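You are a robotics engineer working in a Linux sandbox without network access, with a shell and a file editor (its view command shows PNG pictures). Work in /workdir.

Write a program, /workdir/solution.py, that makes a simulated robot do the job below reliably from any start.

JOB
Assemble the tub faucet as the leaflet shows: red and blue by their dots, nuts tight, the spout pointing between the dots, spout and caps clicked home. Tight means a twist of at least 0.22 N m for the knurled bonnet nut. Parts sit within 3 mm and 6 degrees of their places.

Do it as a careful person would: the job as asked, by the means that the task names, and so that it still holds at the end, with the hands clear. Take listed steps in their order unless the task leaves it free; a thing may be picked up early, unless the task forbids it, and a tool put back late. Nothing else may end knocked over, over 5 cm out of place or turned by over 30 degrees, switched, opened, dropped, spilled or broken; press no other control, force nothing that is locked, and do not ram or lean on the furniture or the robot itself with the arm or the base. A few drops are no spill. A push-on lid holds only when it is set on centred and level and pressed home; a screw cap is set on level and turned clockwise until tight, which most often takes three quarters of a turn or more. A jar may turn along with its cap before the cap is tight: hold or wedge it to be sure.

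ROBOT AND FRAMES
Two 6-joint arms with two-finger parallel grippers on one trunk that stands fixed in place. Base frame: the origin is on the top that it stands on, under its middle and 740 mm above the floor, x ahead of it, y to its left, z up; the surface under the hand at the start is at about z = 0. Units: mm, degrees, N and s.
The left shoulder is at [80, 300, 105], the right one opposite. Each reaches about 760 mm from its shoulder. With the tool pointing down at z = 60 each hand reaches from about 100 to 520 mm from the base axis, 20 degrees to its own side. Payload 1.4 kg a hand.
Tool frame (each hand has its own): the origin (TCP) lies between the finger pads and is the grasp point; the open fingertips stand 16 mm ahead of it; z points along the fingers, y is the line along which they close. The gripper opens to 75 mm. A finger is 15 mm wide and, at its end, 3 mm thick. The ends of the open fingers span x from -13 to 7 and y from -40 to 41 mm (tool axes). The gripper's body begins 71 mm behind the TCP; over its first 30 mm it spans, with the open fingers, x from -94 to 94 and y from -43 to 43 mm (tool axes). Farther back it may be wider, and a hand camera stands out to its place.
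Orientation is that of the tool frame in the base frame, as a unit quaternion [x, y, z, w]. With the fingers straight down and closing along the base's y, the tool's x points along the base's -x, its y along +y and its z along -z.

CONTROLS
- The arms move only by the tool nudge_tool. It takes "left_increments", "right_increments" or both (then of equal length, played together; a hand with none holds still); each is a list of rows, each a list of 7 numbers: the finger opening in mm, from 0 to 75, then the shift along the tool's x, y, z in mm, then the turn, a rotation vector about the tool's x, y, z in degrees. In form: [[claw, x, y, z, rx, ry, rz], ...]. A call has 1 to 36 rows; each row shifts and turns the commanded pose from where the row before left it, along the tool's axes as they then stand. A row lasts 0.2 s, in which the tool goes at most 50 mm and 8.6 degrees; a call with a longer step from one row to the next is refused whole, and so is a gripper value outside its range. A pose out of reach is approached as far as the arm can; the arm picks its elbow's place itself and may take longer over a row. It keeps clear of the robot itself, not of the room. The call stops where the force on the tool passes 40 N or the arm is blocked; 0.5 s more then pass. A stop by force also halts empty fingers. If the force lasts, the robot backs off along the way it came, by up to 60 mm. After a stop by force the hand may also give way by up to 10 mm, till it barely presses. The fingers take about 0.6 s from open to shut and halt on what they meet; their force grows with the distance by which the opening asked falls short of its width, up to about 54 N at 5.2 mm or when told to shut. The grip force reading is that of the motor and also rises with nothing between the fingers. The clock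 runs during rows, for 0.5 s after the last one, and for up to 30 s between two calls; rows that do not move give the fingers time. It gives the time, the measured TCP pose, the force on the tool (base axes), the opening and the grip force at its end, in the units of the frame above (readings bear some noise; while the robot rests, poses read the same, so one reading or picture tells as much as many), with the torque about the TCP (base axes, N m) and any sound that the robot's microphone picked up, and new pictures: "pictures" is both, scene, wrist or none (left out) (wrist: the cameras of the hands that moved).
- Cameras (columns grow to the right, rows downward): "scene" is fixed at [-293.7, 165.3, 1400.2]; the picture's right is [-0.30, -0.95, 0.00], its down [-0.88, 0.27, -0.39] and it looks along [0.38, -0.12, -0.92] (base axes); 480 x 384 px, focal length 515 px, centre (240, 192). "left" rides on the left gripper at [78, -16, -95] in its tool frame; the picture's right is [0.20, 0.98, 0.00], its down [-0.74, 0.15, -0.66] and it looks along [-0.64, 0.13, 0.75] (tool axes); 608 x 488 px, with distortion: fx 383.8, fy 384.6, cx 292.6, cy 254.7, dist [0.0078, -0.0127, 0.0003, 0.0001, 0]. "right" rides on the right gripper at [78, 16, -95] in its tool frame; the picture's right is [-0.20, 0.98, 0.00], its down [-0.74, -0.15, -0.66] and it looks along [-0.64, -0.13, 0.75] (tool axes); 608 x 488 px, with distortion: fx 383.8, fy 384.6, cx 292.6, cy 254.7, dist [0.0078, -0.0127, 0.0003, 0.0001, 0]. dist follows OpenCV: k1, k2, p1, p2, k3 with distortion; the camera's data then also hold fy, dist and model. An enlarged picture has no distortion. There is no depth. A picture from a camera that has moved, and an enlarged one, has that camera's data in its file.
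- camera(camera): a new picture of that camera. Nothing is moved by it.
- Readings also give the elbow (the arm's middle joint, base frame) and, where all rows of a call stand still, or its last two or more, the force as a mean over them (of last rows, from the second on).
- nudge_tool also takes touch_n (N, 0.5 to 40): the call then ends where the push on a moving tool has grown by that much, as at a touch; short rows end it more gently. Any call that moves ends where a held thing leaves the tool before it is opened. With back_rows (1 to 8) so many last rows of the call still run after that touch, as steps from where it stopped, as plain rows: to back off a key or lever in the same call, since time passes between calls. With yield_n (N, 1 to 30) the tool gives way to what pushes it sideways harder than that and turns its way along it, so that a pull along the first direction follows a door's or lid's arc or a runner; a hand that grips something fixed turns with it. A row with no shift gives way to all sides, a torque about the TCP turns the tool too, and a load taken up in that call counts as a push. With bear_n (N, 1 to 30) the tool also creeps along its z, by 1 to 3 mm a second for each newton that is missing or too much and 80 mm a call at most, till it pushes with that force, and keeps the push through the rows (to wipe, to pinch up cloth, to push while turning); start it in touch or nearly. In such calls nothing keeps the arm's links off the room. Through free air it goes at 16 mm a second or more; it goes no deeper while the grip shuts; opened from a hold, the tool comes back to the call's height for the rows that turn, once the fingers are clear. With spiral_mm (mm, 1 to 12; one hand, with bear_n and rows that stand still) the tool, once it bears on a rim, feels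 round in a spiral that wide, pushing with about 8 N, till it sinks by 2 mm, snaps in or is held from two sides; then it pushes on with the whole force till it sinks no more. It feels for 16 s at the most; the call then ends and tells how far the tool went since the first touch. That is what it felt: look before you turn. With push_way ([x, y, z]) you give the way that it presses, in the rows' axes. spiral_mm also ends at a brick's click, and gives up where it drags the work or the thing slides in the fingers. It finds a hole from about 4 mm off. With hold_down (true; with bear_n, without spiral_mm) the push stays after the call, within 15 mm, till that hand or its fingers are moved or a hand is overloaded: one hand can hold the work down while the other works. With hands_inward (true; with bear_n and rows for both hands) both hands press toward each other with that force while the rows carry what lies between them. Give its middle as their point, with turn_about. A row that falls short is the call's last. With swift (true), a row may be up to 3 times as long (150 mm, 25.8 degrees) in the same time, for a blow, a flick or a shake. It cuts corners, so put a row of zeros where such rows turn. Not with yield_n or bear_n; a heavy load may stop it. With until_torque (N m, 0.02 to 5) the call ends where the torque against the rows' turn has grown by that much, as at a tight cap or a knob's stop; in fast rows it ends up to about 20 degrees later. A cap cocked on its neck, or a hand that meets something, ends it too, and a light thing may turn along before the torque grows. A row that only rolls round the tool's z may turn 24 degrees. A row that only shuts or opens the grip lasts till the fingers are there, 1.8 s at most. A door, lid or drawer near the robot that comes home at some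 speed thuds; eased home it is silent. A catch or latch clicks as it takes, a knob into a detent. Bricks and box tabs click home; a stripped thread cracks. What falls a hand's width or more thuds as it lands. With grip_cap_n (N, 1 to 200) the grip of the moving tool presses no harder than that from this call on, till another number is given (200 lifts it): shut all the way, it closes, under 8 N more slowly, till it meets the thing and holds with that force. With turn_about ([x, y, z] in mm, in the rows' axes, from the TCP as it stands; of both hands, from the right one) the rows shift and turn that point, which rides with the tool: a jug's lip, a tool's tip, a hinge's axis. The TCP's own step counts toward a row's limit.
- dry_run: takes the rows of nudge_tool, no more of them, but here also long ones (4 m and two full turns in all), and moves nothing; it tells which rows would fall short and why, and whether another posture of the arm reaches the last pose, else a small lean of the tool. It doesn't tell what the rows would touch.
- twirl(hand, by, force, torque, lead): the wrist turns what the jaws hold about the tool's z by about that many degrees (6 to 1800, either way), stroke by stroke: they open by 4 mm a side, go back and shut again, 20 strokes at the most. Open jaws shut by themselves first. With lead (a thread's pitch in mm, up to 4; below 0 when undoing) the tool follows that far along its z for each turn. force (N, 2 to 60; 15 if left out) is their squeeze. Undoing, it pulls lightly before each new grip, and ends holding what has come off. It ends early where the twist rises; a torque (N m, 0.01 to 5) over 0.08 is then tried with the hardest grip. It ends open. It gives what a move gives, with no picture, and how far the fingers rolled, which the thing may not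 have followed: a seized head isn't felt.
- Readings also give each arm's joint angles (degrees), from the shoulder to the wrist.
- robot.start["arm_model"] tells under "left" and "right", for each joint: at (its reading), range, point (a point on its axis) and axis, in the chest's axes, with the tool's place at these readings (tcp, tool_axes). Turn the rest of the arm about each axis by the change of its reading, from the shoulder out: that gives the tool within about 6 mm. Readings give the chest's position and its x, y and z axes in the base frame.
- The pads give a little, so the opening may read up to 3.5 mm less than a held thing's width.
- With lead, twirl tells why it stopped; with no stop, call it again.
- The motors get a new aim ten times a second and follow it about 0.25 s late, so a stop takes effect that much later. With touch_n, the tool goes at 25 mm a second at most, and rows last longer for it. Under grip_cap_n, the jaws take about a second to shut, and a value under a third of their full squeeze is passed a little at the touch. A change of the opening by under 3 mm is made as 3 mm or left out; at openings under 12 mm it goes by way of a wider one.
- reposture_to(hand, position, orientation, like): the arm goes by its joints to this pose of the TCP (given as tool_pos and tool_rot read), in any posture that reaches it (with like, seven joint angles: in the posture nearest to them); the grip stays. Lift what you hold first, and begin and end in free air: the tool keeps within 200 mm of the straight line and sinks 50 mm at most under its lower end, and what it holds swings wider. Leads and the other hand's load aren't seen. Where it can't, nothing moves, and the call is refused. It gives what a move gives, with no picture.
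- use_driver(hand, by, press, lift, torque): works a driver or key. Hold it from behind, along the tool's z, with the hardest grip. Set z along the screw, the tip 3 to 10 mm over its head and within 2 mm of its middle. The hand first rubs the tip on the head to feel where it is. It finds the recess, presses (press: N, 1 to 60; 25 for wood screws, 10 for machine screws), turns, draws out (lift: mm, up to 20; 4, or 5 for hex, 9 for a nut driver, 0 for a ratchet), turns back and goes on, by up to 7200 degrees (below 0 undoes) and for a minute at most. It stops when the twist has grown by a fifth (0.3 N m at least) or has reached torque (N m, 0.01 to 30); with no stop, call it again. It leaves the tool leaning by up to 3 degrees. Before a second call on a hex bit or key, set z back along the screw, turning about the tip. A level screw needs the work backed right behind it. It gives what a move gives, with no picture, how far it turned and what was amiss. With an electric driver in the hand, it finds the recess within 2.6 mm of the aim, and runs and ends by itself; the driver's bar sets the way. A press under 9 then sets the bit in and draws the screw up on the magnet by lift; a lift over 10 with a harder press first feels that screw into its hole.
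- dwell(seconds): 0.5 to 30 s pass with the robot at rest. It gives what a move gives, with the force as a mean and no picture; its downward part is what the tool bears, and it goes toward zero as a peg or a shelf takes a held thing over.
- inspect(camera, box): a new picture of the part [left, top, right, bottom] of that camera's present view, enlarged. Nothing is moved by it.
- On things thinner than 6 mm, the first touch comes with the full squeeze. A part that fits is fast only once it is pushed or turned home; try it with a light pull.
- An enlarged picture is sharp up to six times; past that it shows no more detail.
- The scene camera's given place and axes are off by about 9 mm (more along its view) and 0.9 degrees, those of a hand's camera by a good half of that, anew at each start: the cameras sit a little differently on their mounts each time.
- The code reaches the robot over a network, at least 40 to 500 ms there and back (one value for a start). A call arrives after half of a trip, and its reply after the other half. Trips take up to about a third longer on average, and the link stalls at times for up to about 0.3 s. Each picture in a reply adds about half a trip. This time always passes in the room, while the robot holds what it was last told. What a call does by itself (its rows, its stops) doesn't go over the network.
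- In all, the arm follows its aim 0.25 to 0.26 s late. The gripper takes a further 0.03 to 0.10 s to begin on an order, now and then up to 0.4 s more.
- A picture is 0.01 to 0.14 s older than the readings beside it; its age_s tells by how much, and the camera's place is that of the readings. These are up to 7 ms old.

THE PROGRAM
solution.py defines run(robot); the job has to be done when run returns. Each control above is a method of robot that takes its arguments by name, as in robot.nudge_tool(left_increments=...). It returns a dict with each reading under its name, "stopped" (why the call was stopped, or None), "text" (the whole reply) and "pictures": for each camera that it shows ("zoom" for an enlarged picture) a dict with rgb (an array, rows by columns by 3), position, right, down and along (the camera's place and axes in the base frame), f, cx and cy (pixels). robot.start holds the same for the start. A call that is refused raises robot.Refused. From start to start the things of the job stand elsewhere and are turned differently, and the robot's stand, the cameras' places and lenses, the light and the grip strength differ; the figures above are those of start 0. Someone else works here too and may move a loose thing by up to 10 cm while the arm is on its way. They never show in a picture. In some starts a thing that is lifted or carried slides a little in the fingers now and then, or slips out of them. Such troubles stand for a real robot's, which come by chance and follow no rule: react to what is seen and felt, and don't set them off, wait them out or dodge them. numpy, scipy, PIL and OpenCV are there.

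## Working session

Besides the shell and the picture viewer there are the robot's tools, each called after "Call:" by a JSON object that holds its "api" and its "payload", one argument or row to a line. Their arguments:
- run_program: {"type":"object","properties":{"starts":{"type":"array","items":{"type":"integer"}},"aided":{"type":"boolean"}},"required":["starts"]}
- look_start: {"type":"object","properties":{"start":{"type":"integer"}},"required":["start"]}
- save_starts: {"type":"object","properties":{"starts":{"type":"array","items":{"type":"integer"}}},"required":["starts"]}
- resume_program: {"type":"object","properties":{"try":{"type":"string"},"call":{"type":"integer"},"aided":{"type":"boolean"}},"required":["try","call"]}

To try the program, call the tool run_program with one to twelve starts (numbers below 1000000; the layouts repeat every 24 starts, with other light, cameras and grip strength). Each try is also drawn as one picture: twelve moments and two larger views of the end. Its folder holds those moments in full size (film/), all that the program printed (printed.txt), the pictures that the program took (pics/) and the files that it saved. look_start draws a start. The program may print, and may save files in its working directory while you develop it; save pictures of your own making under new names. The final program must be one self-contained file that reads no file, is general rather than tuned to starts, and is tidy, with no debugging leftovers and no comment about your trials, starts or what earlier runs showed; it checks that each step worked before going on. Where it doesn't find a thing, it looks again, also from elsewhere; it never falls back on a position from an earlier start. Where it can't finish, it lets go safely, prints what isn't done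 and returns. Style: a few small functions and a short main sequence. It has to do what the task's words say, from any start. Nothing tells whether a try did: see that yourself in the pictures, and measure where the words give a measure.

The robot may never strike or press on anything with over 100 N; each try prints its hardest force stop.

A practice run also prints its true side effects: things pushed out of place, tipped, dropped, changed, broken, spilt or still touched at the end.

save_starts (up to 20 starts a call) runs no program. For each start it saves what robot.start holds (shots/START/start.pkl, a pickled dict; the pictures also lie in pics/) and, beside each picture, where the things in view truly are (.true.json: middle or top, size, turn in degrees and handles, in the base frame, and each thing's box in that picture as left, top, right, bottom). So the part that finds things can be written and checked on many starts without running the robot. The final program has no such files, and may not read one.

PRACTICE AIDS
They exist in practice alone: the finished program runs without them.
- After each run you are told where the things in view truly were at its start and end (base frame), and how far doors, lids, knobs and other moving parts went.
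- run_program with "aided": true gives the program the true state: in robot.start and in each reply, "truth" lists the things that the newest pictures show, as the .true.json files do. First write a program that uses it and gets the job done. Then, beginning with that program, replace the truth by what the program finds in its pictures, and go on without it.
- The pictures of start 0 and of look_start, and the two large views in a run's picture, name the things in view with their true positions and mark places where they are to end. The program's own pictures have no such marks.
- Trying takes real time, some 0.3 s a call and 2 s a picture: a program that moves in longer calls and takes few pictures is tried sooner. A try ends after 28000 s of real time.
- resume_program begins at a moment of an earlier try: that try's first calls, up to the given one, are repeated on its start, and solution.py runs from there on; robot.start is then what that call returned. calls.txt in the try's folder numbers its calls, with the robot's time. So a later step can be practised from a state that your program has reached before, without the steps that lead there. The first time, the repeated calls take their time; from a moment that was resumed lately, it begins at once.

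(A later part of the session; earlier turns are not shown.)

```bash
cd /workdir && cat src/00_head.py src/10_kin.py src/20_arm.py
```

```text
"""Assembles the tub faucet in the leaflet's order."""
import itertools

import cv2
import numpy as np
from numpy.linalg import inv, norm
from scipy import ndimage
from scipy.optimize import linear_sum_assignment
from scipy.sparse.csgraph import dijkstra
from scipy.spatial.transform import Rotation

cv2.setNumThreads(1)
# ---------------------------------------------------------------- kinematics
# Joint angles are in degrees and count the same way on both arms. A pose is a 4 x 4 matrix.

UP = np.array([0.0, 0.0, 1.0])
BASE = {"left": np.array([60.0, 300.0, 0.0]), "right": np.array([60.0, -300.0, 0.0])}
MIRROR = {"left": np.array([-1, 1, 1, 1, -1, -1]), "right": np.ones(6)}
LINKS = ((2, (20, 0, 105)), (1, (0, 0, 264)), (1, (-60, 0, 245)), (1, (0, 0, 74)), (0, (0, 0, 0)), (2, (44, 0, 166.3)))
LOWEST = np.array([-148.0, -88, 2, -88, -88, -118])
HIGHEST = np.array([148.0, 118, 175, 88, 88, 118])


def unit(v):
    return v / np.linalg.norm(v, axis=-1, keepdims=True)


def shift(v):
    v = np.asarray(v, float)
    pose = np.tile(np.eye(4), v.shape[:-1] + (1, 1))
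    pose[..., :3, 3] = v
    return pose


def spin(axis, degrees):
    angle = np.radians(degrees)
    pose = np.tile(np.eye(4), np.shape(angle) + (1, 1))
    i, j = (axis + 1) % 3, (axis + 2) % 3
    pose[..., i, i] = pose[..., j, j] = np.cos(angle)
    pose[..., j, i] = np.sin(angle)
    pose[..., i, j] = -np.sin(angle)
    return pose


def twist(step):
    """The pose of a shift (mm) and a rotation vector (degrees)."""
    pose = shift(step[:3])
    pose[:3, :3] = Rotation.from_rotvec(step[3:], degrees=True).as_matrix()
    return pose


def step_between(a, b):
    step = inv(a) @ b
    return np.concatenate([step[..., :3, 3], Rotation.from_matrix(step[..., :3, :3]).as_rotvec(degrees=True)], -1)


def apply(pose, points):
    return np.asarray(points, float) @ np.swapaxes(pose[..., :3, :3], -1, -2) + (
        pose[:3, 3] if pose.ndim == 2 else pose[..., None, :3, 3])


def chain(hand, q):
    """The frames at the six joints and at the TCP."""
    frames = [shift(BASE[hand]) + np.zeros(np.shape(q)[:-1] + (4, 4))]
    for k, (axis, link) in enumerate(LINKS):
        frames.append(frames[-1] @ spin(axis, q[..., k]) @ shift(link))
    return frames


def forward(hand, q):
    return chain(hand, q)[-1]


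def jacobian(hand, q, point):
    """How a point on the hand shifts (mm) and the hand turns (radians) for each radian of each joint."""
    frames = chain(hand, q)
    axes = np.array([frame[:3, axis] for frame, (axis, _) in zip(frames, LINKS)])
    return np.vstack([np.cross(axes, point - np.array(frames)[:6, :3, 3]).T, axes.T])


def backward(hand, pose):
    """The joint angles that give a TCP pose; NaN beyond the arm's length."""
    wrist = (pose @ shift(-np.array(LINKS[5][1])))[..., :3, 3] - BASE[hand]
    swing = np.degrees(np.arctan2(wrist[..., 1], wrist[..., 0]))
    turned = spin(2, -swing) @ pose
    slope = np.arctan2(turned[..., 0, 2], turned[..., 2, 2]) % (2 * np.pi)
    out = np.hypot(wrist[..., 0], wrist[..., 1]) - 20 - 74 * np.sin(slope)
    high = wrist[..., 2] - 105 - 74 * np.cos(slope)
    upper, fore = 264.0, np.hypot(60, 245)
    cosine = (out ** 2 + high ** 2 - upper ** 2 - fore ** 2) / (2 * upper * fore)
    bend = np.arccos(np.where(abs(cosine) <= 1, cosine, np.nan))
    shoulder = np.arctan2(out, high) - np.arctan2(fore * np.sin(bend), upper + fore * np.cos(bend))
    elbow = bend + np.arctan2(60, 245)
    rest = [shoulder, elbow, slope - shoulder - elbow, -np.arcsin(np.clip(turned[..., 1, 2], -1, 1)),
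            np.arctan2(turned[..., 1, 0], turned[..., 1, 1])]
    return np.stack([swing] + [np.degrees(a) for a in rest], -1)


def slack(q):
    """Degrees left to the nearest joint limit; the elbow keeps further off its stretched posture."""
    room = np.minimum(q - LOWEST - [0, 0, 20, 0, 0, 0], HIGHEST - q).min(-1)
    return np.nan_to_num(room, nan=-99.0)


def picture_pose(picture):
    pose = shift(picture["position"])
    pose[:3, :3] = Rotation.from_matrix(np.array([picture[k] for k in ("right", "down", "along")]).T).as_matrix()
    return pose
# ---------------------------------------------------------------- the arms

PLAY = np.array([0.165, 0.04, 0.03, 0.065, 0.07, 0.1])  # degrees by which a link trails its motor
FLEX = np.array([0.0, 0.05, 0.05, 0.3, 0.68, 0.45])  # degrees that a link gives for each N m
WEIGHTS = ((2, 14.4, (0, 0, -132)), (3, 9.6, (10, 0, -125)), (4, 8.5, (0, 0, -5)), (6, 8.8, (-39, 0, -76)))
FINGER = ((7, 0, 16), (7, 3, 16), (-3, 0, 16), (-3, 3, 16), (-45, 0, -30), (-45, 16, -30), (7, 0, -60), (7, 30, -55), (-45, 30, -55))
MIDDLE = {"left": np.array([340.0, 285, 100]), "right": np.array([340.0, -285, 100])}
WORKSPACE = np.array(list(itertools.product((-80.0, 80), (-120, 120), (-50, 50))))
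PER_CALL = 36


class Trouble(Exception):
    """A step did not work out."""


def gravity_torque(hand, q, weights=WEIGHTS):
    frames, torque = chain(hand, q), np.zeros(np.shape(q))
    for link, weight, place in weights:
        middle = (frames[link] @ shift(place))[..., :3, 3]
        for k in range(1, link):
            axis, lever = frames[k][..., :3, LINKS[k][0]], middle - frames[k][..., :3, 3]
            torque[..., k] -= weight / 1000 * (axis[..., 0] * lever[..., 1] - axis[..., 1] * lever[..., 0])
    return torque


class Arm:
    """One arm: its readings, its last aim, and how its hand and camera truly lie."""

    def __init__(self, robot, hand):
        self.robot, self.hand = robot, hand
        self.opening, self.held, self.other, self.clicks, self.barred = 75.0, None, None, 0, []
        self.note(robot.start)
        self.aim = self.q
        self.given_mount = inv(forward(hand, self.q)) @ picture_pose(robot.start["pictures"][hand])
        self.adjust(np.zeros(17))

    def note(self, reply):
        self.reply = reply
        place = np.array(reply[self.hand + "_tool_pos"], float)
        pose = shift(place)
        pose[:3, :3] = Rotation.from_quat(reply[self.hand + "_tool_rot"]).as_matrix()
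        q = (np.delete(reply[self.hand + "_joint angles"], 2) - [0, 0, 0, 0, 90, 0]) * MIRROR[self.hand]
        now = forward(self.hand, q)
        miss = np.r_[place - now[:3, 3], Rotation.from_matrix(pose[:3, :3] @ now[:3, :3].T).as_rotvec()]
        trust = np.array([15.0, 15, 15, 1300, 1300, 1300])
        slopes = np.radians(jacobian(self.hand, q, place)) * trust[:, None]
        self.q = q + np.linalg.solve(slopes.T @ slopes + 30 ** 2 * np.eye(6), slopes.T @ (miss * trust))
        self.width = reply[self.hand + "_width"]
        self.clicks += "snap" in reply["text"] or "click" in reply["text"]

    def adjust(self, values):
        """Takes offsets of five joints, of the camera's mount and of the footing.

        The readings are set up to be right on the whole, which gives most of the footing."""
        self.offsets = np.r_[0, values[:5]]
        self.mount = shift(values[5:8]) @ self.given_mount @ twist(np.r_[0, 0, 0, values[8:11]])
        q = backward(self.hand, shift(MIDDLE[self.hand] + WORKSPACE) @ spin(1, 180))
        true = forward(self.hand, q + self.offsets + FLEX * gravity_torque(self.hand, q))[:, :3, 3]
        turn = Rotation.align_vectors(WORKSPACE, true - true.mean(0))[0].as_rotvec(degrees=True)
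        self.footing = shift(MIDDLE[self.hand]) @ twist(values[11:] + np.r_[0, 0, 0, turn]) @ shift(-true.mean(0))

    def bent(self, q):
        """The readings q of this moment, with the joints' play and the links' sag."""
        return q + FLEX * gravity_torque(self.hand, q) - PLAY * np.clip((self.aim - q) / 0.3, -1, 1)

    def pose_at(self, angles):
        return self.footing @ forward(self.hand, angles + self.offsets)

    def tcp(self):
        return self.pose_at(self.bent(self.q))

    def joints_for(self, pose):
        """The readings at which the TCP truly has this pose (or these poses)."""
        q = backward(self.hand, inv(self.footing) @ pose) - self.offsets
        return q - FLEX * gravity_torque(self.hand, q)

    def rows(self, path):
        poses = forward(self.hand, np.array([self.aim] + list(path)))
        return [[float(self.opening)] + step.tolist() for step in step_between(poses[:-1], poses[1:])]

    def count(self, start, end, speed=1.0):
        """How many rows the way between two postures takes."""
        poses = forward(self.hand, np.linspace(start, end, 9))
        steps = step_between(poses[:-1], poses[1:])
        longest = max(norm(steps[:, :3], axis=1).max() / 48, norm(steps[:, 3:], axis=1).max() / 8.3)
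        return max(1, int(np.ceil(8 * longest / speed)))

    def through(self, postures, speed=1.0):
        path, start = [], self.aim
        for end in postures:
            path += list(np.linspace(start, end, self.count(start, end, speed) + 1)[1:])
            start = end
        return path

    def resync(self, q=None):
        """Gives the arm an absolute aim, so that later rows start from a known one."""
        q = self.q if q is None else q
        pose = forward(self.hand, q)
        self.note(self.robot.reposture_to(hand=self.hand, position=pose[:3, 3].tolist(),
                                          orientation=Rotation.from_matrix(pose[:3, :3]).as_quat().tolist()))
        self.aim = q

    def view(self, picture):
        """A picture of this hand's camera, with the place where the camera truly was."""
        q = backward(self.hand, picture_pose(picture) @ inv(self.given_mount))
        return View(picture, self, self.bent(q))


def play(paths, **options):
    """Plays equally long joint paths of one or both arms; returns the last reply."""
    length = len(next(iter(paths.values())))
    for first in range(0, length, PER_CALL):
        parts = {arm: np.clip(path[first:first + PER_CALL], LOWEST + 0.1, HIGHEST - 0.1) for arm, path in paths.items()}
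        rows = {arm.hand + "_increments": arm.rows(part) for arm, part in parts.items()}
        reply = next(iter(paths)).robot.nudge_tool(**rows, **(options if first + PER_CALL >= length else {}))
        for arm, part in parts.items():
            arm.note(reply)
            arm.aim = part[-1]
        if reply["stopped"] or "out of reach" in reply["text"]:
            for arm in parts:
                arm.barred += [] if reply["stopped"] else [arm.aim]
                arm.resync()
            raise Trouble(f"a move fell short ({reply['stopped'] or 'out of reach'})")
    return reply


class View:
    """A picture without distortion, and its camera."""

    def __init__(self, picture, arm, bent):
        self.arm, self.bent = arm, bent
        self.lens = np.array([[picture["f"], 0, picture["cx"] - 0.5],
                              [0, picture.get("fy", picture["f"]), picture["cy"] - 0.5], [0, 0, 1]])
        self.rgb = np.ascontiguousarray(picture["rgb"], np.uint8)
        if "dist" in picture:
            self.rgb = cv2.undistort(self.rgb, self.lens, np.array(picture["dist"], float))
        self.width, self.load = arm.width, arm.held and apply(arm.held.hold, arm.held.shape[:, :3])
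        self.place()

    def place(self):
        self.tcp = self.arm.pose_at(self.bent)
        self.pose = self.tcp @ self.arm.mount
        self.eye = self.pose[:3, 3]
        self.room = hand_mask(self)

    def project(self, points):
        seen = (np.asarray(points, float) - self.eye) @ self.pose[:3, :3] @ self.lens.T
        return seen[..., :2] / np.maximum(seen[..., 2:], 1.0)

    def rays(self, pixels):
        return unit(np.insert(np.asarray(pixels, float), 2, 1.0, -1) @ inv(self.lens).T @ self.pose[:3, :3].T)

    def on_level(self, pixels, z):
        rays = self.rays(pixels)
        return self.eye + rays * (z - self.eye[2]) / np.minimum(rays[..., 2:], -1e-3)

    def sample(self, pixels):
        return cv2.remap(self.rgb, np.asarray(pixels, np.float32), None, cv2.INTER_LINEAR).astype(np.float32)

    def shows(self, pixels):
        """True for pixels in the picture that the hand itself does not hide."""
        column, row = np.moveaxis(np.clip(pixels, 0, np.array(self.room.shape[::-1]) - 1).astype(int), -1, 0)
        return self.room[row, column]


def hand_mask(view, margin=5, loaded=True):
    mask = np.pad(np.ones(np.array(view.rgb.shape[:2]) - 2, np.uint8), 1)
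    finger = np.array(FINGER) + [0, view.width / 2, 0]
    parts = [finger, finger * [1, -1, 1], list(itertools.product((-94, 7), (-50, 50), (-62, -80)))]
    for corners in parts + ([view.load] if loaded and view.load is not None else []):
        pixels = view.project(apply(view.tcp, corners))
        cv2.fillConvexPoly(mask, cv2.convexHull(pixels.round().astype(np.int32)), 0)
    return cv2.erode(mask, np.ones((2 * margin + 1,) * 2, np.uint8)) > 0
```

```bash
cd /workdir && cat src/25_shapes.py src/30_survey.py
```

```text
# ---------------------------------------------------------------- shapes, and fitting them to pictures

DECK, RIM, POST_TOP, BOARD = 46.0, 66.0, 86.0, 20.0  # heights: plate, valve body, post, spout holder
VALVE, DOTS = 115.0, -42.0  # how far the valves lie to each side of the plate's middle, and their dots behind it
POST, PIN = (0.0, 12.0), (0.0, -69.7)  # on the plate, on the spout
SEAT = (0.0, 57.5, BOARD)  # the spout's place on its holder


def mesh(grid, crease=30.0):
    """The edges of a surface made of stacked loops, without the first and the last loop.

    A row holds an edge's middle, its span, the normals on both sides, and whether it is convex and sharp."""
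    after = np.roll(grid, -1, 1)
    normals = unit(np.cross(after[1:] - grid[:-1], grid[1:] - after[:-1]))
    centres = (grid[1:] + grid[:-1] + after[1:] + after[:-1]) / 4
    loops = (grid[1:-1], after[1:-1], normals[:-1], normals[1:], centres[1:])
    seams = (grid[1:-2], grid[2:-1], np.roll(normals, 1, 1)[1:-1], normals[1:-1], centres[1:-1])
    a, b, first, second, beyond = [np.concatenate(pair).reshape(-1, 3) for pair in zip(loops, seams)]
    convex = (first * (beyond - a)).sum(1) < 1e-6
    sharp = (first * second).sum(1) < np.cos(np.radians(crease))
    return np.c_[(a + b) / 2, b - a, first, second, convex, sharp]


def lathe(profile, at=(0, 0), sides=32, crease=30.0):
    """A turned body from its (radius, height) profile."""
    profile = np.array(profile, float)
    rows = [np.linspace(a, b, int(abs(b[1] - a[1]) / 3) + 2)[1:] for a, b in zip(profile[1:-2], profile[2:-1])]
    radius, height = np.vstack([profile[:2], *rows, profile[-1]]).T[..., None]
    angle = np.linspace(0, 2 * np.pi, sides, endpoint=False)
    return mesh(np.stack([at[0] + radius * np.cos(angle), at[1] + radius * np.sin(angle), height + 0 * angle], -1), crease)


def slab(length, width, top):
    """The far edges of a board's top."""
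    corners = np.array([[1, 1], [-1, 1], [-1, -1], [1, -1], [1, 1]]) * [length / 2, width / 2]
    loop = np.vstack([np.linspace(a, b, 20, endpoint=False) for a, b in zip(corners, corners[1:])])
    return mesh(np.array([np.insert(loop * size, 2, z, 1) for size, z in ((1, top - 5), (1, top), (0.5, top))]), 100.0)


def arch():
    bend, around = np.meshgrid(np.radians(np.linspace(2, 152, 40)), np.linspace(0, 2 * np.pi, 32, endpoint=False), indexing="ij")
    boxy = (np.cos(around) ** 4 + np.sin(around) ** 4) ** -0.25
    radius = 69.2 + (9.6 - 1.55 * bend) * boxy * np.sin(around)
    across = (18.0 + 0.9 * bend) * boxy * np.cos(around)
    return mesh(np.stack([across, radius * np.cos(bend) - 68.7, radius * np.sin(bend) + 34.3], -1), 100.0)


def valve(at):
    return lathe([(9, DECK), (15.6, DECK), (15.6, RIM - 1), (14.6, RIM), (12.5, RIM), (11.5, RIM - 1), (11.5, DECK)], at, 24)


def post(at):
    return lathe([(5, DECK), (10, DECK), (10, POST_TOP - 2.5), (7.5, POST_TOP), (1, POST_TOP)], at)


def ring(radius, at, z):
    return lathe([(radius, z - 1), (radius, z), (1, z)], at, 20)


SHAPES = {
    "cartridge": lathe([(1, 0), (11, 0), (11, 25), (4, 25), (4, 79.5), (2.8, 81), (1, 81)], sides=24),
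    "nut": lathe([(9, 0), (19.7, 0), (19.7, 21), (18.6, 22), (5.2, 22), (5.2, 15)]),
    "cover": lathe([(9, 0), (26, 0), (26, 2), (24.5, 6), (24.5, 36), (21.9, 39.7), (5, 41), (5, 35)], crease=28.0),
    "knob": lathe([(9, 0), (13.5, 0), (20, 6), (22.5, 15), (22.5, 22), (19, 30), (10.2, 36), (5, 36)], crease=100.0),
    "cap": lathe([(1, 0), (9, 0), (9, 11), (7, 13), (4, 13.8), (1, 14)], sides=24, crease=40.0),
    "flange": lathe([(12, 0), (27, 0), (27, 7.6), (23, 11), (10.9, 11), (10.9, 5)], crease=45.0),
    "button": lathe([(1, 0), (8.5, 0), (8.5, 14), (6.5, 16), (4, 16.8), (1, 17)], sides=24, crease=40.0),
    "spout": np.vstack([lathe([(9, 0), (20, 0), (20, 35), (18, 37), (9, 37)]), arch(),
                        lathe([(7.5, 108), (7.5, 110), (7.5, 112), (3, 112), (3, 120), (2, 121), (1, 121)], PIN, 48)]),
    "holder": np.vstack([slab(190, 175, BOARD)] + [ring(12, (x, 7.5), BOARD) for x in (-70, 70)]),
    "plate": np.vstack([slab(360, 110, DECK), post(POST)]
                       + [part for x in (-VALVE, VALVE) for part in (valve((x, 0)), ring(7.5, (x, DOTS), DECK))]),
}
SHAPES["holder"] = np.vstack([SHAPES["holder"], SHAPES["spout"] + np.r_[SEAT, np.zeros(11)]])
TONES = np.array([[0.4, 0.5, 0.1], [2.0, -2.0, 0.0], [-0.7, -0.7, 1.4]], np.float32) / 6  # brightness and two hues


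def outline(shape, pose, view):
    """The edges that a view shows of a shape: their middles, their pixels, normals there, and weights."""
    toward = apply(inv(pose), view.eye) - shape[:, :3]
    first, second = (toward * shape[:, 6:9]).sum(1) > 0, (toward * shape[:, 9:12]).sum(1) > 0
    shown = shape[((first != second) & (shape[:, 12] > 0)) | (first & second & (shape[:, 13] > 0))]
    pixels, ends = [view.project(apply(pose, shown[:, :3] + k * shown[:, 3:6])) for k in (0, 0.1)]
    keep = view.shows(pixels) & (norm(ends - pixels, axis=1) > 0.03)
    along = (ends - pixels)[keep]
    return shown[keep, :3], pixels[keep], unit(along[:, ::-1] * [1, -1]), np.minimum(norm(along, axis=1) * 2.5, 1.0)


def edges_near(view, pixels, normals, reach):
    """How far along each normal the likeliest edge lies (pixels), and how clear it is (0 to 1)."""
    steps = np.arange(-int(reach) - 3, int(reach) + 4)
    line = pixels[:, None] + normals[:, None] * steps[:, None]
    sideways = (normals[:, ::-1] * [1, -1])[:, None]
    colours = sum(view.sample(line + side * sideways) for side in (-1, 0, 1)) / 3
    tones = np.sqrt(colours + 10) @ TONES.T
    slope = norm(tones[:, 2:] - tones[:, :-2], axis=2)
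    before, here, after = slope[:, :-2], slope[:, 1:-1], slope[:, 2:]
    clear = (here >= before) * (here > after) * here ** 2 / (here ** 2 + 0.15 ** 2)
    best = np.arange(len(pixels)), (clear * here ** 0.25 * np.exp(-(steps[2:-2] / reach) ** 2)).argmax(1)
    between = (after - before)[best] / np.maximum(2 * (2 * here - before - after)[best], 1e-4)
    return steps[2:-2][best[1]] + np.clip(between, -0.5, 0.5), clear[best]


def fit(shape, pose, views, freedom, reaches=(6.0, 4.0, 2.5, 1.5, 1.0, 1.0), frame=None):
    """Shifts and turns a shape onto the edges in the views; returns its pose and how well each view agrees.

    freedom tells by how much (mm, degrees) it may be off along and about the axes of frame; reaches are in mm."""
    frame = pose if frame is None else frame
    tie, free = inv(frame) @ pose, np.flatnonzero(freedom)
    stiff = np.diag(np.array(freedom, float)[free] ** -2.0)
    step, agreement = np.zeros(6), np.zeros((len(views), 2))
    for reach in reaches:
        pose = frame @ twist(step) @ tie
        nudged = np.array([frame @ twist(step + 0.1 * np.eye(6)[k]) @ tie for k in free])
        normal, pull = stiff.copy(), -stiff @ step[free]
        for k, view in enumerate(views):
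            points, pixels, normals, weights = outline(shape, pose, view)
            if len(points) < 6:
                agreement[k] = 0
                continue
            span = max(1.5, reach * view.lens[0, 0] / norm(apply(pose, points.mean(0)) - view.eye))
            offsets, clear = edges_near(view, pixels, normals, span)
            slopes = ((view.project(apply(nudged, points)) - pixels) * normals).sum(-1) / 0.1
            agreeing = weights * clear / (1 + (1.5 * offsets / span) ** 2) ** 2
            agreement[k] = agreeing.sum(), weights.sum()
            trust = agreeing * min(1.0, 60 / weights.sum()) / (0.5 * span) ** 2
            normal += slopes * trust @ slopes.T
            pull += slopes * trust @ offsets
        step[free] += np.linalg.solve(normal, pull)
    return frame @ twist(step) @ tie, agreement


def rating(agreement):
    return agreement[:, 0].sum() / (agreement[:, 1].sum() + 5)
# ---------------------------------------------------------------- survey and self-calibration

SURVEY = np.array([[20, -5, 80, 83, 0, 30], [48, -38, 102, 81, 7, 84], [14, -39, 113, 77, -38, 89],
                   [-4, -6, 97, 83, -47, 96], [0, 7, 70, 82, -37, 90], [-64, -37, 106, 81, -47, 103],
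                   [25, -30, 105, 70, 10, -20], [46, -5, 105, 73, 67, -89], [17, -25, 96, 81, 43, -106],
                   [11, -20, 118, 80, 51, -103], [-22, -14, 95, 81, 44, -112]], float)


def keypoints(view):
    sift = cv2.SIFT_create(900, contrastThreshold=0.012, enable_precise_upscale=True)
    points, marks = sift.detectAndCompute(cv2.cvtColor(view.rgb, cv2.COLOR_RGB2GRAY), hand_mask(view, 25).astype(np.uint8))
    if len(points) < 2:
        return np.zeros((2, 3)), np.zeros((2, 128), np.float32)
    return view.rays([p.pt for p in points]) @ view.pose[:3, :3], np.sqrt(marks / marks.sum(1, keepdims=True))


def crossings(poses, first, second, rays_a, rays_b):
    """Where matched rays come closest, by what angle (degrees) they miss, and how unsure that place is."""
    a, b = np.einsum("nij,nj->ni", poses[first, :3, :3], rays_a), np.einsum("nij,nj->ni", poses[second, :3, :3], rays_b)
    eye, line = poses[first, :3, 3], poses[second, :3, 3] - poses[first, :3, 3]
    across = np.cross(a, b)
    sine = np.maximum(norm(across, axis=1), 1e-3)
    far_a, far_b = [(np.cross(line, ray) * across).sum(1) / sine ** 2 for ray in (b, a)]
    points = eye + (a * far_a[:, None] + line + b * far_b[:, None]) / 2
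    far = np.hypot(far_a, far_b) + 1e-6
    miss = np.degrees((line * across).sum(1) / sine / far)
    return points, np.where(np.minimum(far_a, far_b) > 60, miss, 20.0), np.radians(far / sine)


class Calibration:
    """Finds the arms' joint offsets, footings and camera mounts from spots seen in two pictures."""

    SPREAD = np.array([0.35, 0.6, 2.7, 1.5, 2.0, 6, 5, 7, 0.35, 0.3, 0.3, 0.7, 0.7, 0.7, 0.17, 0.17, 0.13])

    def __init__(self, arms):
        self.arms, self.views, self.marks, self.matches = arms, [], [], []
        self.guess = np.zeros(2 * len(self.SPREAD))

    def add(self, view):
        """Matches a view with the earlier ones. A match: both views' numbers, both rays, a weight, a known height."""
        rays, marks = keypoints(view)
        for k, (old_rays, old_marks) in enumerate(self.marks):
            apart = np.sqrt(np.maximum(2 - 2 * marks @ old_marks.T, 0))
            best, two = apart.argmin(1), np.partition(apart, 1, axis=1)
            keep = np.flatnonzero((two[:, 0] < 0.72 * two[:, 1]) & (apart.argmin(0)[best] == np.arange(len(best))))
            keep = keep[np.argsort(two[keep, 0])[:50]] if len(keep) >= 6 else []
            self.matches += [(len(self.views), k, rays[n], old_rays[best[n]], min(1.0, np.sqrt(20 / len(keep))), np.nan) for n in keep]
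        self.views.append(view)
        self.marks.append((rays, marks))

    def anchor(self, shape, pose, height):
        """Adds a part that stands on the table as a spot of known height."""
        rays = {}
        for k, view in enumerate(self.views):
            seen, agreement = fit(shape, pose, [view], (4, 4, 0, 0, 0, 0), (3, 2, 1, 1), view.pose)
            if rating(agreement) > 0.4:
                rays[k] = unit(apply(inv(view.pose) @ seen, (0, 0, height)))
        self.matches += [(i, j, rays[i], rays[j], 1.0, height) for i, j in itertools.combinations(rays, 2)]

    def cameras(self, guess):
        poses = np.zeros((len(self.views), 4, 4))
        for arm, values in zip(self.arms, np.split(guess, 2) * self.SPREAD):
            arm.adjust(values)
            mine = [k for k, view in enumerate(self.views) if view.arm is arm]
            poses[mine] = arm.pose_at(np.array([self.views[k].bent for k in mine])) @ arm.mount
        return poses

    def solve(self, scales):
        """Refines the guess, taking misses of up to about these angles as good; returns the good spots."""
        *rays, weights, known = [np.array(column) for column in zip(*self.matches)]

        def misfit(guess, levels):
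            points, miss, unsure = crossings(self.cameras(guess), *rays)
            return np.r_[miss, np.nan_to_num((points[:, 2] - levels) / unsure)]

        for scale in scales:
            points, miss, unsure = crossings(self.cameras(self.guess), *rays)
            good, levels = (abs(miss) < 2 * scale) & (unsure < 25), known.copy()
            for height in (0.0, BOARD, DECK) if scale < 0.2 else ():
                levels[good & np.isnan(known) & (abs(points[:, 2] - height) < 3)] = height
            now = misfit(self.guess, levels)
            slopes = np.array([misfit(self.guess + 1e-4 * step, levels) - now for step in np.eye(len(self.guess))]) / 1e-4
            start = self.guess.copy()
            for _ in range(6):
                trust = (np.tile(weights, 2) / (2 * scale) / (1 + ((now + (self.guess - start) @ slopes) / scale) ** 2 / 4)) ** 2
                self.guess = start - np.linalg.solve(slopes * trust @ slopes.T + np.eye(len(start)), slopes * trust @ now + start)
        points, miss, unsure = crossings(self.cameras(self.guess), *rays)
        for view in self.views:
            view.place()
        return points[(abs(miss) < 2 * scale) & (unsure < 25)]

    def begin(self, views):
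        for view in views:
            self.add(view)
        return self.solve((3.0, 2.0, 1.0, 0.5, 0.25, 0.15, 0.1, 0.08))


def move_both(arms, postures, **options):
    rows = max(arm.count(arm.aim, posture) for arm, posture in zip(arms, postures))
    return play({arm: list(np.linspace(arm.aim, posture, rows + 1)[1:]) + [posture] * 2
                 for arm, posture in zip(arms, postures)}, **options)


def survey(arms):
    """Raises both hands and looks over the whole table from above."""
    move_both(arms, [arm.q + [0, -15, 0, -4, 0, 0] for arm in arms])
    for arm in arms:
        arm.resync(arm.aim)
        arm.opening = 0.0
    views = []
    for posture in SURVEY:
        reply = move_both(arms, [posture * MIRROR[arm.hand] for arm in arms], pictures="wrist")
        views += [arm.view(reply["pictures"][arm.hand]) for arm in arms]
    return views
```

```bash
cd /workdir && cat src/35_find.py src/40_room.py src/45_plan.py
```

```text
# ---------------------------------------------------------------- finding the things

CELL = 3.0
TABLE = np.stack(np.meshgrid(np.arange(-30, 900, CELL), np.arange(-810, 810, CELL), indexing="ij"), -1)
HUES = ("green", "red", "blue", "warm", "grey", "dark")
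CHROME = ("grey", "dark", "warm")
# For each round part: its radius, its height, the height at which it is looked for, and its hues.
KINDS = {"cartridge": (11, 81, 18, ()), "nut": (20, 22, 18, ("warm",)), "cover": (26, 41, 39, CHROME),
         "knob": (22.5, 36, 18, ("grey",)), "cap": (9, 14, 9, ()), "flange": (27, 11, 9, CHROME),
         "button": (8.5, 17, 9, ("dark",))}
BOARDS = {"plate": (360, 110, DECK), "holder": (190, 175, BOARD)}
LEAFLET = (420, 60, 310)


class Thing:
    """A thing of the job. Its pose is that of the middle of its underside, and None while it is held or lost."""

    def __init__(self, kind, colour=None):
        self.kind, self.colour, self.shape = kind, colour, SHAPES[kind]
        self.name = f"{colour} {kind}" if colour else kind
        self.pose, self.hold, self.last, self.rated, self.turned, self.done = None, None, None, 0.0, 0.0, False
        if kind in KINDS:
            self.radius, self.height, self.level, hues_of_kind = KINDS[kind]
            self.hues = hues_of_kind or (colour,)


def best(entries):
    return max(entries, key=lambda entry: entry[0])


def tints(rgb):
    """Redness, blueness and brightness, as logarithms."""
    logs = np.log(np.asarray(rgb, np.float32) + 6)
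    return logs - logs[..., 1:2] * np.float32([1, 0, 1])


def table_tint(views):
    """The commonest colour at the table's height."""
    spots = np.insert(TABLE[40:200:6, 100:440:6], 2, 0.0, -1)
    seen = np.vstack([tints(view.sample(pixels)[view.shows(pixels)]) for view in views for pixels in [view.project(spots)]])
    tint = np.median(seen, 0)
    for reach in (0.3, 0.15, 0.08):
        tint = np.median(seen[norm((seen - tint)[:, ::2], axis=1) < reach], 0)
    return tint


def hues(view):
    """For each pixel, the number of its hue, counted from 1; 0 where the hand is."""
    red, bright, blue = np.moveaxis(tints(cv2.GaussianBlur(view.rgb, (0, 0), 0.7)) - view.arm.tint, -1, 0)
    tests = [~view.room, (red > 0.75) & (blue > -0.25), (blue > 0.55) & (red < 0.15), (blue < -0.22) | (red - blue > 0.22),
             (red + blue > 0.16) & (bright < -0.45), red + blue > 0.16]
    return np.select(tests, [0, 2, 3, 4, 6, 5], 1).astype(np.uint8)


def hue_shares(views, height):
    """For each cell of a level plane, the share of the views that see each hue there."""
    votes = np.zeros((len(HUES) + 1,) + TABLE.shape[:2], np.float32)
    for view in views:
        cells = np.array([[0, CELL, TABLE[0, 0, 0]], [CELL, 0, TABLE[0, 0, 1]], [0, 0, height], [0, 0, 1]])
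        warp = view.lens @ (inv(view.pose) @ cells)[:3]
        seen = cv2.warpPerspective(view.hues, warp, TABLE.shape[1::-1], flags=cv2.INTER_NEAREST | cv2.WARP_INVERSE_MAP)
        depth = warp[2, 0] * np.arange(TABLE.shape[1]) + warp[2, 1] * np.arange(TABLE.shape[0])[:, None] + warp[2, 2]
        weight = (depth > 50) * (300 / np.maximum(depth, 200)) ** 2
        for hue in range(1, len(votes)):
            votes[hue] += weight * (seen == hue)
    return dict(zip(HUES, votes[1:] / (votes.sum(0) + 0.05)))


def nearest_views(views, place, count=7):
    showing = [view for view in views if view.shows(view.project(place))]
    return sorted(showing, key=lambda view: norm(view.eye - place))[:count]


def hue_match(thing, pose, views):
    """The share of the part's surface that has the right hue in the views."""
    shape, right, seen = thing.shape[::3], 0, 3
    if thing.hues == CHROME:
        shape = shape[shape[:, 2] > thing.height - 4]
    allowed = np.tile(np.isin(("hand",) + HUES, thing.hues), (len(shape), 1))
    if thing.kind == "cartridge":
        allowed[shape[:, 2] > 26] = np.isin(("hand",) + HUES, "warm")
    for view in views:
        pixels = view.project(apply(pose, shape[:, :3]))
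        facing = (unit(apply(inv(pose), view.eye) - shape[:, :3]) * shape[:, 9:12]).sum(1) > 0.3
        shown = np.flatnonzero(facing & view.shows(pixels))
        column, row = pixels[shown].round().astype(int).T
        right, seen = right + allowed[shown, view.hues[row, column]].sum(), seen + len(shown)
    return right / seen


def peaks(score, count, least):
    spots = np.argwhere((score == ndimage.maximum_filter(score, 9)) & (score > least))
    return sorted(map(tuple, spots), key=lambda spot: -score[spot])[:count]


def contrast(inner, outer, inside, around):
    """How much of one map lies inside a stencil, times how much of another lies around it."""
    means = [cv2.filter2D(share, -1, np.float32(area / area.sum())) for share, area in ((inner, inside), (outer, around))]
    return means[0] * means[1]


def stencil(reach):
    steps = np.arange(-int(reach / CELL), int(reach / CELL) + 1) * CELL
    return np.stack(np.meshgrid(steps, steps, indexing="ij"), -1)


def lying(thing, place, heading):
    """The pose of a part on its side, with the middle of its thick end at this place."""
    return shift((*place[:2], thing.radius)) @ spin(2, heading) @ spin(1, 90) @ shift((0, 0, -min(thing.height, 25) / 2))


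def settle(thing, pose, views, reaches=(6.0, 4.0, 2.5, 1.5, 1.0)):
    """Fits a thing that rests on the table; returns how well it fits, and its pose."""
    place = apply(pose, (0, 0, 10))
    turns = thing.kind not in KINDS or pose[2, 2] < 0.5
    pose, agreement = fit(thing.shape, pose, views, (6, 6, 0.8, 0, 0, 4 * turns), reaches, shift(place))
    return rating(agreement) * (hue_match(thing, pose, views) if thing.kind in KINDS else 1), pose


def sightings(thing, shares, views, allowed):
    """The places where a round part may be, each as (how well it fits, pose)."""
    share = sum(shares[thing.level][hue] for hue in thing.hues)
    far = norm(stencil(thing.radius + 14), axis=-1)
    score = contrast(share, shares[thing.level]["green"] + 0.3 * (1 - share), far < thing.radius - 2, far > thing.radius + 3)
    found = []
    for spot in peaks(score * allowed, 7, 0.2):
        poses, near = [shift((*TABLE[spot], 0))], nearest_views(views, np.r_[TABLE[spot], thing.level])
        if thing.kind == "cartridge":
            sideways = [lying(thing, TABLE[spot], heading) for heading in range(0, 360, 8)]
            poses.append(max(sideways, key=lambda pose: hue_match(thing, pose, near[:4])))
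        found += [settle(thing, pose, near) for pose in poses]
    return found


def find_board(thing, views, allowed):
    """The pose of the plate or of the spout's holder: a warm rectangle with the table around it."""
    size, found = BOARDS[thing.kind], []
    cells, shares = stencil(norm(size[:2]) / 2 + 20), hue_shares(views, size[2])
    warm = shares["warm"] * allowed
    for heading in range(0, 180, 5):
        beyond = (abs(cells @ spin(2, heading)[:2, :2]) - np.array(size[:2]) / 2).max(-1)
        score = contrast(warm, 1 - 0.7 * warm - 0.3 * shares["grey"], beyond < 0, abs(beyond - 10) < 8)
        found.append((score.max(), heading, TABLE[np.unravel_index(score.argmax(), score.shape)]))
    _, heading, place = best(found)
    near = nearest_views(views, np.r_[place, 30], 10)
    poses = [shift((*place, 0)) @ spin(2, heading + turn) for turn in range(0, 360, 180 if thing.kind == "plate" else 90)]
    return best([settle(thing, pose, near, (12, 9, 6, 4, 2.5, 1.5, 1.0)) for pose in poses])


def dot_redness(plate, views):
    """How much redder than blue the plate's two dots are."""
    redness = []
    for dot in apply(plate, [(x, DOTS, DECK) for x in (-VALVE, VALVE)]):
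        seen = np.array([tints(view.sample(view.project([[dot]])))[0, 0] - view.arm.tint for view in nearest_views(views, dot)])
        redness.append(np.median(seen[:, 0] - seen[:, 2]) if len(seen) else 0.0)
    return redness


def table_top(views):
    """The cells that lie on the table."""
    patches = ndimage.label(hue_shares(views, 0)["green"] > 0.6)[0]
    cells = np.argwhere(np.bincount(patches[patches > 0])[patches] > 3000)
    return cv2.fillConvexPoly(np.zeros(TABLE.shape[:2], np.uint8), cv2.convexHull(cells[:, ::-1].astype(np.int32)), 1) > 0


def leaflet_pose(spots):
    """The foot of the leaflet's face and how wide it may be, from the plane that most raised spots lie in."""
    high = spots[spots[:, 2] > DECK + 15]
    a, b, c = high[np.random.default_rng(0).integers(len(high), size=(3, 300))]
    normals = unit(np.cross(b - a, c - a) + 1e-9)
    sheet = high[max(abs(((high - a[:, None]) * normals[:, None]).sum(-1)) < 4, key=np.sum)]
    normal = np.linalg.svd(sheet - sheet.mean(0), full_matrices=False)[2][2]
    normal *= np.sign(normal[2])
    face = shift(sheet.mean(0)) @ spin(2, np.degrees(np.arctan2(normal[0], -normal[1]))) @ spin(0, -np.degrees(np.arcsin(normal[2])))
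    first, last = np.sort(apply(inv(face), sheet)[:, 0])[[2, -3]]
    return face @ shift(((first + last) / 2, 0, -face[2, 3] / face[2, 2])), max(2 * LEAFLET[0] - (last - first), LEAFLET[0])
# ---------------------------------------------------------------- the room that the arms move in


def block(pose, size, radius=0.0):
    """A box that stands on a pose, with its sides padded by a radius."""
    return inv(pose @ shift((0, 0, size[2] / 2))), np.array(size) / 2, radius


def drum(pose, radius, height):
    return block(pose, (0, 0, height), radius)


def on_arch(bend):
    return shift((0, -68.7, 34.3)) @ spin(0, bend) @ shift((0, 69.2, 0))


def spout_solids(pose):
    ribbon = [block(pose @ on_arch(bend) @ shift((0, 0, -16)), (38, 19 - bend / 19, 32)) for bend in range(15, 150, 24)]
    return ribbon + [drum(pose, 20, 37), drum(pose @ shift((*PIN, 105)), 3, 16)]


def solids(thing):
    pose = thing.pose
    if thing.kind == "plate":
        valves = [drum(pose @ shift((x, 0, 0)), 15.6, RIM) for x in (-VALVE, VALVE)]
        return valves + [block(pose, BOARDS["plate"]), drum(pose @ shift((*POST, 0)), 10, POST_TOP)]
    if thing.kind == "holder":
        return [block(pose, BOARDS["holder"]), block(pose @ shift((0, -70, 0)), (56, 34, 87)), drum(pose @ shift(SEAT), 10, 28)]
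    if thing.kind == "spout":
        return spout_solids(pose)
    if thing.kind == "cartridge":
        return [drum(pose, 11, 25), drum(pose, 4, 81)]
    return [drum(pose, thing.radius, thing.height)]


FOOTINGS = [drum(np.eye(4), 50, 900)] + [part for base in BASE.values() for part in
                                         (drum(shift(base), 45, 150), block(shift(base), (74, 204, 10)))]
# Balls round the arm: the link that carries each, its place there and its radius.
LIMBS = ((2, (0, 0, -130), 42), (2, (0, 0, 0), 50), (3, (0, 0, -190), 45), (3, (0, 0, -125), 42), (3, (0, 0, -60), 42),
         (3, (0, 0, 0), 48), (4, (0, 0, 0), 40), (4, (-60, 0, 0), 40))
HOUSING = np.array([(-44, 0, -95, 32), (-44, 0, -130, 32), (0, 0, -120, 16), (40, 0, -120, 16), (85, 0, -103, 30)], float)


def hand_balls(opening):
    """Points on the fingers and balls round the gripper and its camera, as rows of a place and a radius."""
    points = [(x, y, -64, 4) for x in np.linspace(-90, 3, 5) for y in np.linspace(-40, 40, 5)]
    for z, rear in ((16, -3), (8, -8), (-2, -14), (-14, -25), (-28, -40), (-40, -66), (-52, -94)):
        across = np.linspace(rear, 7, int((7 - rear) / 22) + 2)
        points += [(x, side * (opening / 2 + y), z, 0) for x in across for side in (-1, 1) for y in (0, 9.5 - 0.41 * z)]
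    return np.vstack([points, HOUSING])


def distance(solid, points):
    frame, half, radius = solid
    x, y, z = np.moveaxis(abs(apply(frame, points)) - half, -1, 0)
    flat = np.hypot(np.maximum(x, 0), np.maximum(y, 0)) + np.minimum(np.maximum(x, y), 0) - radius
    return np.hypot(np.maximum(flat, 0), np.maximum(z, 0)) + np.minimum(np.maximum(flat, z), 0)


def arm_balls(arm, q, balls):
    """Where the balls of the hand, then those of the arm, are in these postures; their radii; the upper arm."""
    frames = [arm.footing @ frame for frame in chain(arm.hand, q + arm.offsets + FLEX * gravity_torque(arm.hand, q))]
    limbs = [apply(frames[link], [place]) for link, place, _ in LIMBS]
    radii = np.r_[balls[:, 3], [radius for _, _, radius in LIMBS]]
    return np.concatenate([apply(frames[6], balls[:, :3])] + limbs, -2), radii, drum(frames[2] @ shift((0, 0, -264)), 42, 264)


def clearance(arm, q, balls, blocks, most=30.0, floor=0.0):
    """How far the arm keeps off the table, the blocks and itself in each of these postures."""
    points, radii, upper_arm = arm_balls(arm, q, balls)
    gaps = np.minimum(points[..., 2] - floor, most + radii)
    gaps[:, :len(balls)] = np.minimum(gaps[:, :len(balls)], distance(upper_arm, points[:, :len(balls)]))
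    low, high = points.min(0) - radii[:, None] - most, points.max(0) + radii[:, None] + most
    for solid in blocks:
        near = distance(solid, (low + high) / 2) < norm(high - low, axis=1) / 2
        if near.any():
            gaps[:, near] = np.minimum(gaps[:, near], distance(solid, points[:, near]))
    return (gaps - radii).min(1)


def arm_blocks(arm):
    points, radii, _ = arm_balls(arm, arm.q, np.array([(-35, 0, -30, 55), (-44, 0, -85, 70), (70, 0, -108, 45)], float))
    return [drum(shift(point - radius * UP), radius + 10, 2 * radius) for point, radius in zip(points, radii)]


def stopovers(arm, ends):
    """Postures that may serve on a way between two others: above and behind both ends, and at random between them."""
    poses = arm.pose_at(ends)
    nodes = [arm.joints_for(lifted) for rise in (30, 60, 100) for lifted in
             (shift(rise * UP) @ poses, poses @ shift(-rise * UP), shift(rise * UP) @ poses @ spin(1, -rise / 4))]
    nodes += [ends + np.array(way) * rise for rise in (8, 18, 32) for way in ((0, -1, 0, 0, 0, 0), (0, -1, 0.7, 0, 0, 0))]
    dice = np.random.default_rng(int(abs(ends).sum() * 1000))
    between = ends[0] + dice.uniform(-0.2, 1.2, (150, 1)) * (ends[1] - ends[0]) + [0, -16, -3, -4, 0, 0]
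    nodes = np.vstack(nodes + [between + dice.normal(size=(150, 6)) * [14, 12, 14, 14, 10, 25]])
    return nodes[(slack(nodes) > 0) & (nodes[:, 2] < max(130, *ends[:, 2]))]


def shortest(nodes, passable):
    """The shortest chain of passable legs from the first node to the second, or None."""
    lengths, checked = norm((nodes[:, None] - nodes) * [1, 1, 1, 0.5, 0.4, 0.2], axis=2) + 12, set()
    for _ in range(300):
        far, before = dijkstra(lengths, indices=0, return_predecessors=True)
        if np.isinf(far[1]):
            return None
        legs = [(before[1], 1)]
        while legs[0][0]:
            legs.insert(0, (before[legs[0][0]], legs[0][0]))
        for leg in legs:
            if leg not in checked and not passable(*nodes[list(leg)]):
                lengths[leg] = lengths[leg[::-1]] = 0
                break
            checked.add(leg)
        else:
            return [nodes[end] for _, end in legs]


def route(arm, goal, balls, blocks):
    """Postures by way of which the arm gets to a goal; it keeps the further off things the further it is from both ends."""
    ends = np.array([arm.q, goal])
    room, places = clearance(arm, ends, balls, blocks) - 2.5, forward(arm.hand, ends)[:, :3, 3]

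    def free(q):
        away = norm(forward(arm.hand, q)[:, None, :3, 3] - places, axis=2)
        gaps = clearance(arm, q, balls, blocks, floor=np.clip(2 * growth * (away.min(1, keepdims=True) - 70), 0, 60))
        return gaps > np.minimum((room + growth * np.maximum(away - grace, 0)).min(1), margin)

    def passable(start, end):
        return free(np.linspace(start, end, 3 * arm.count(start, end) + 4)).all()

    for margin, growth, grace in ((24, 0.25, 0), (20, 0.25, 55), (10, 0.1, 90)):
        if passable(*ends):
            return [goal]
        nodes = stopovers(arm, ends)
        way = shortest(np.vstack([ends, nodes[free(nodes)][:60]]), passable)
        if way:
            return way
    raise Trouble(f"the {arm.hand} arm finds no free way")
# ---------------------------------------------------------------- choosing arm and grip

# For each loose part: its width in the fingers, the height at which it is held, and how far that lies from their tips.
HOLDS = {"cartridge": (8, 44, 6), "nut": (39, 13, 8), "cover": (50, 22, 8), "knob": (44, 19, 11), "cap": (17, 6.5, 4),
         "flange": (53, 6, 4), "button": (16, 8, 5), "spout": (38, 0, 11)}
LEANS = np.array([0, 8, 16, 24, 32, 42, 52, 60, 68, 76, 84, -10, -20, -32, -45, -58.0])
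HEADINGS = spin(2, np.arange(0, 360, 12.0))
SPOTS = np.array(list(itertools.product(range(130, 520, 20), range(-440, 441, 20), [0.0])))


def gap_for(thing):
    return min(75.0, HOLDS[thing.kind][0] + 24.0)


def rise_over(thing):
    """How far the hand rises with a part that it has taken."""
    return {"cartridge": 60.0, "spout": 38.0}.get(thing.kind, 50.0)


def grips(thing):
    """The ways to hold a part as tool poses in its frame, and their costs; within a row only the heading differs."""
    width, height, tips = HOLDS[thing.kind]
    costs = (LEANS / 20) ** 2
    if thing.kind == "spout":
        places = np.array([shift(on_arch(bend)[:3, 3]) @ spin(2, side) for bend in (12, 25, 40, 55, 70, 90, 110, 130) for side in (90, 270)])
        poses = (places[:, None] @ spin(1, 180 - LEANS) @ shift((0, 0, tips - 16))).reshape(-1, 4, 4)
        balls = hand_balls(width + 8)
        gaps = [distance(solid, apply(poses, balls[:, :3])) - balls[:, 3] for solid in spout_solids(np.eye(4))]
        free = np.min(gaps, (0, 2)) > 2.5
        return poses[free, None], np.tile(costs / 3, len(places))[free]
    leaning = spin(1, 180 - LEANS) @ shift((-2, 0, tips - 16))
    if thing.kind == "cartridge":
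        rows = [(z, k) for z in (35, height, 58, 73) for k in range(len(LEANS)) if z == height or abs(LEANS[k]) > 40]
        return np.array([HEADINGS @ shift(z * UP) @ leaning[k] for z, k in rows]), np.array([costs[k] + abs(z - height) / 10 for z, k in rows])
    lowest = 2 + tips * np.cos(np.radians(LEANS)) + 5 * np.sin(np.radians(abs(LEANS)))
    return HEADINGS @ (shift(np.maximum(height, lowest)[:, None] * UP) @ leaning)[:, None], costs * (1 + 3 * (lowest > height + 1.5))


def leverage(thing, poses):
    """What it costs to push a part home with these grips; the spout tips if it is pushed far from its post."""
    ahead = -apply(poses, [(0, 0, 5)])[..., 0, 1] * (thing.kind == "spout")
    return np.where(ahead < 55, (ahead / 14) ** 2, np.inf)


def backed_off(poses, rise, slant):
    """Tool poses that are raised, and with a slant also drawn back from where the tool points."""
    return shift(rise * (UP - slant * poses[..., :3, 2] * [1, 1, 0])) @ poses


def effort(arm, poses, rise, opening, blocks, slant=0.0):
    """What it costs the arm to come down to each pose from this far above; infinite where it can't."""
    q = arm.joints_for(np.array([backed_off(poses.reshape(-1, 4, 4), up, slant) for up in (0, 8, (8 + rise) / 2, rise)]))
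    room, costs = slack(q).min(0), np.full(q.shape[1], np.inf)
    can = room > 0.5
    for barred in arm.barred:
        can &= abs((q - barred) * [1, 1, 1, 1, 1, 0.4]).max(-1).min(0) > 6
    if can.any():
        gaps = clearance(arm, q[:, can].reshape(-1, 6), hand_balls(opening), blocks, 14.0).reshape(4, -1)
        gap = np.minimum(gaps[0] + 8, gaps[1:].min(0))
        strain = np.maximum(45 - q[0, can, 2], 0) / 8 + np.maximum(q[0, can, 2] - 130, 0) / 4 + (q[0, can, 5] / 110) ** 2
        costs[can] = np.maximum(10 - gap, 0) ** 2 / 3 + np.maximum(8 - room[can], 0) ** 2 / 8 + strain
        costs[np.flatnonzero(can)[(gaps[0] < 0.3) | (gap < 1.5)]] = np.inf
    return costs.reshape(poses.shape[:-2])


def rests(bench, thing, goal):
    """Where a part can be set down and taken anew: bare places for a round one, its post at any heading for the spout."""
    blocks = bench.blocks(thing)
    if thing.kind == "spout":
        poses, arch = goal @ HEADINGS, thing.shape[thing.shape[:, 2] > 45, :3][::20]
        return poses[np.min([distance(solid, apply(poses, arch)) for solid in blocks], (0, 2)) > 12]
    gap = np.min([distance(solid, SPOTS + z * UP) for solid in bench.blocks() for z in (5, 60)], 0)
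    inland = ndimage.binary_erosion(bench.table, iterations=20)[tuple(((SPOTS[:, :2] - TABLE[0, 0]) // CELL).astype(int).T)]
    reaches = np.array([norm(SPOTS - base, axis=1) for base in BASE.values()])
    chosen = []
    for far, count in ((reaches.max(0) - 420, 6), (abs(reaches[0] - 290), 8), (abs(reaches[1] - 290), 10)):
        for k in np.argsort(np.maximum(far, 0) + 3 * np.maximum(85 - gap, 0)):
            if gap[k] > 45 and inland[k] and len(chosen) < count and all(norm(SPOTS[k] - spot) > 50 for spot in chosen):
                chosen.append(SPOTS[k])
    return shift(np.reshape(chosen, (-1, 3)))


def choices(bench, thing, goal, rise):
    """The ways to bring a part to a goal, cheapest first: their cost, the arm, its grip, and a rest on the way or None."""
    (poses, costs), blocks, slant = grips(thing), bench.blocks(thing), float(thing.kind != "spout" and thing.pose[2, 3] < 30)

    def efforts(pose, lift, around, back):
        return np.array([effort(arm, pose @ poses, lift, gap_for(thing), around, back) for arm in bench.arms])

    taking = efforts(thing.pose, rise_over(thing), bench.blocks(), slant) + costs[:, None]
    last = efforts(goal, rise, blocks, 0).min(2) + leverage(thing, poses[:, 0])
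    after, via = last, np.full(last.shape, None)
    if (taking.min(2) + last).min() > 12:
        for rest in rests(bench, thing, goal):
            there = efforts(rest, rise_over(thing), blocks, float(thing.kind != "spout")).min(2)
            relayed = there + (there + costs + last).min() + 7
            for cell in zip(*np.nonzero(relayed < after)):
                via[cell] = rest
            after = np.minimum(after, relayed)
    total = taking + after[..., None]
    cells = zip(*np.unravel_index(np.argsort(total, None)[:np.isfinite(total).sum()], total.shape))
    return [(total[hand, row, k], bench.arms[hand], poses[row, k], via[hand, row]) for hand, row, k in cells]
```

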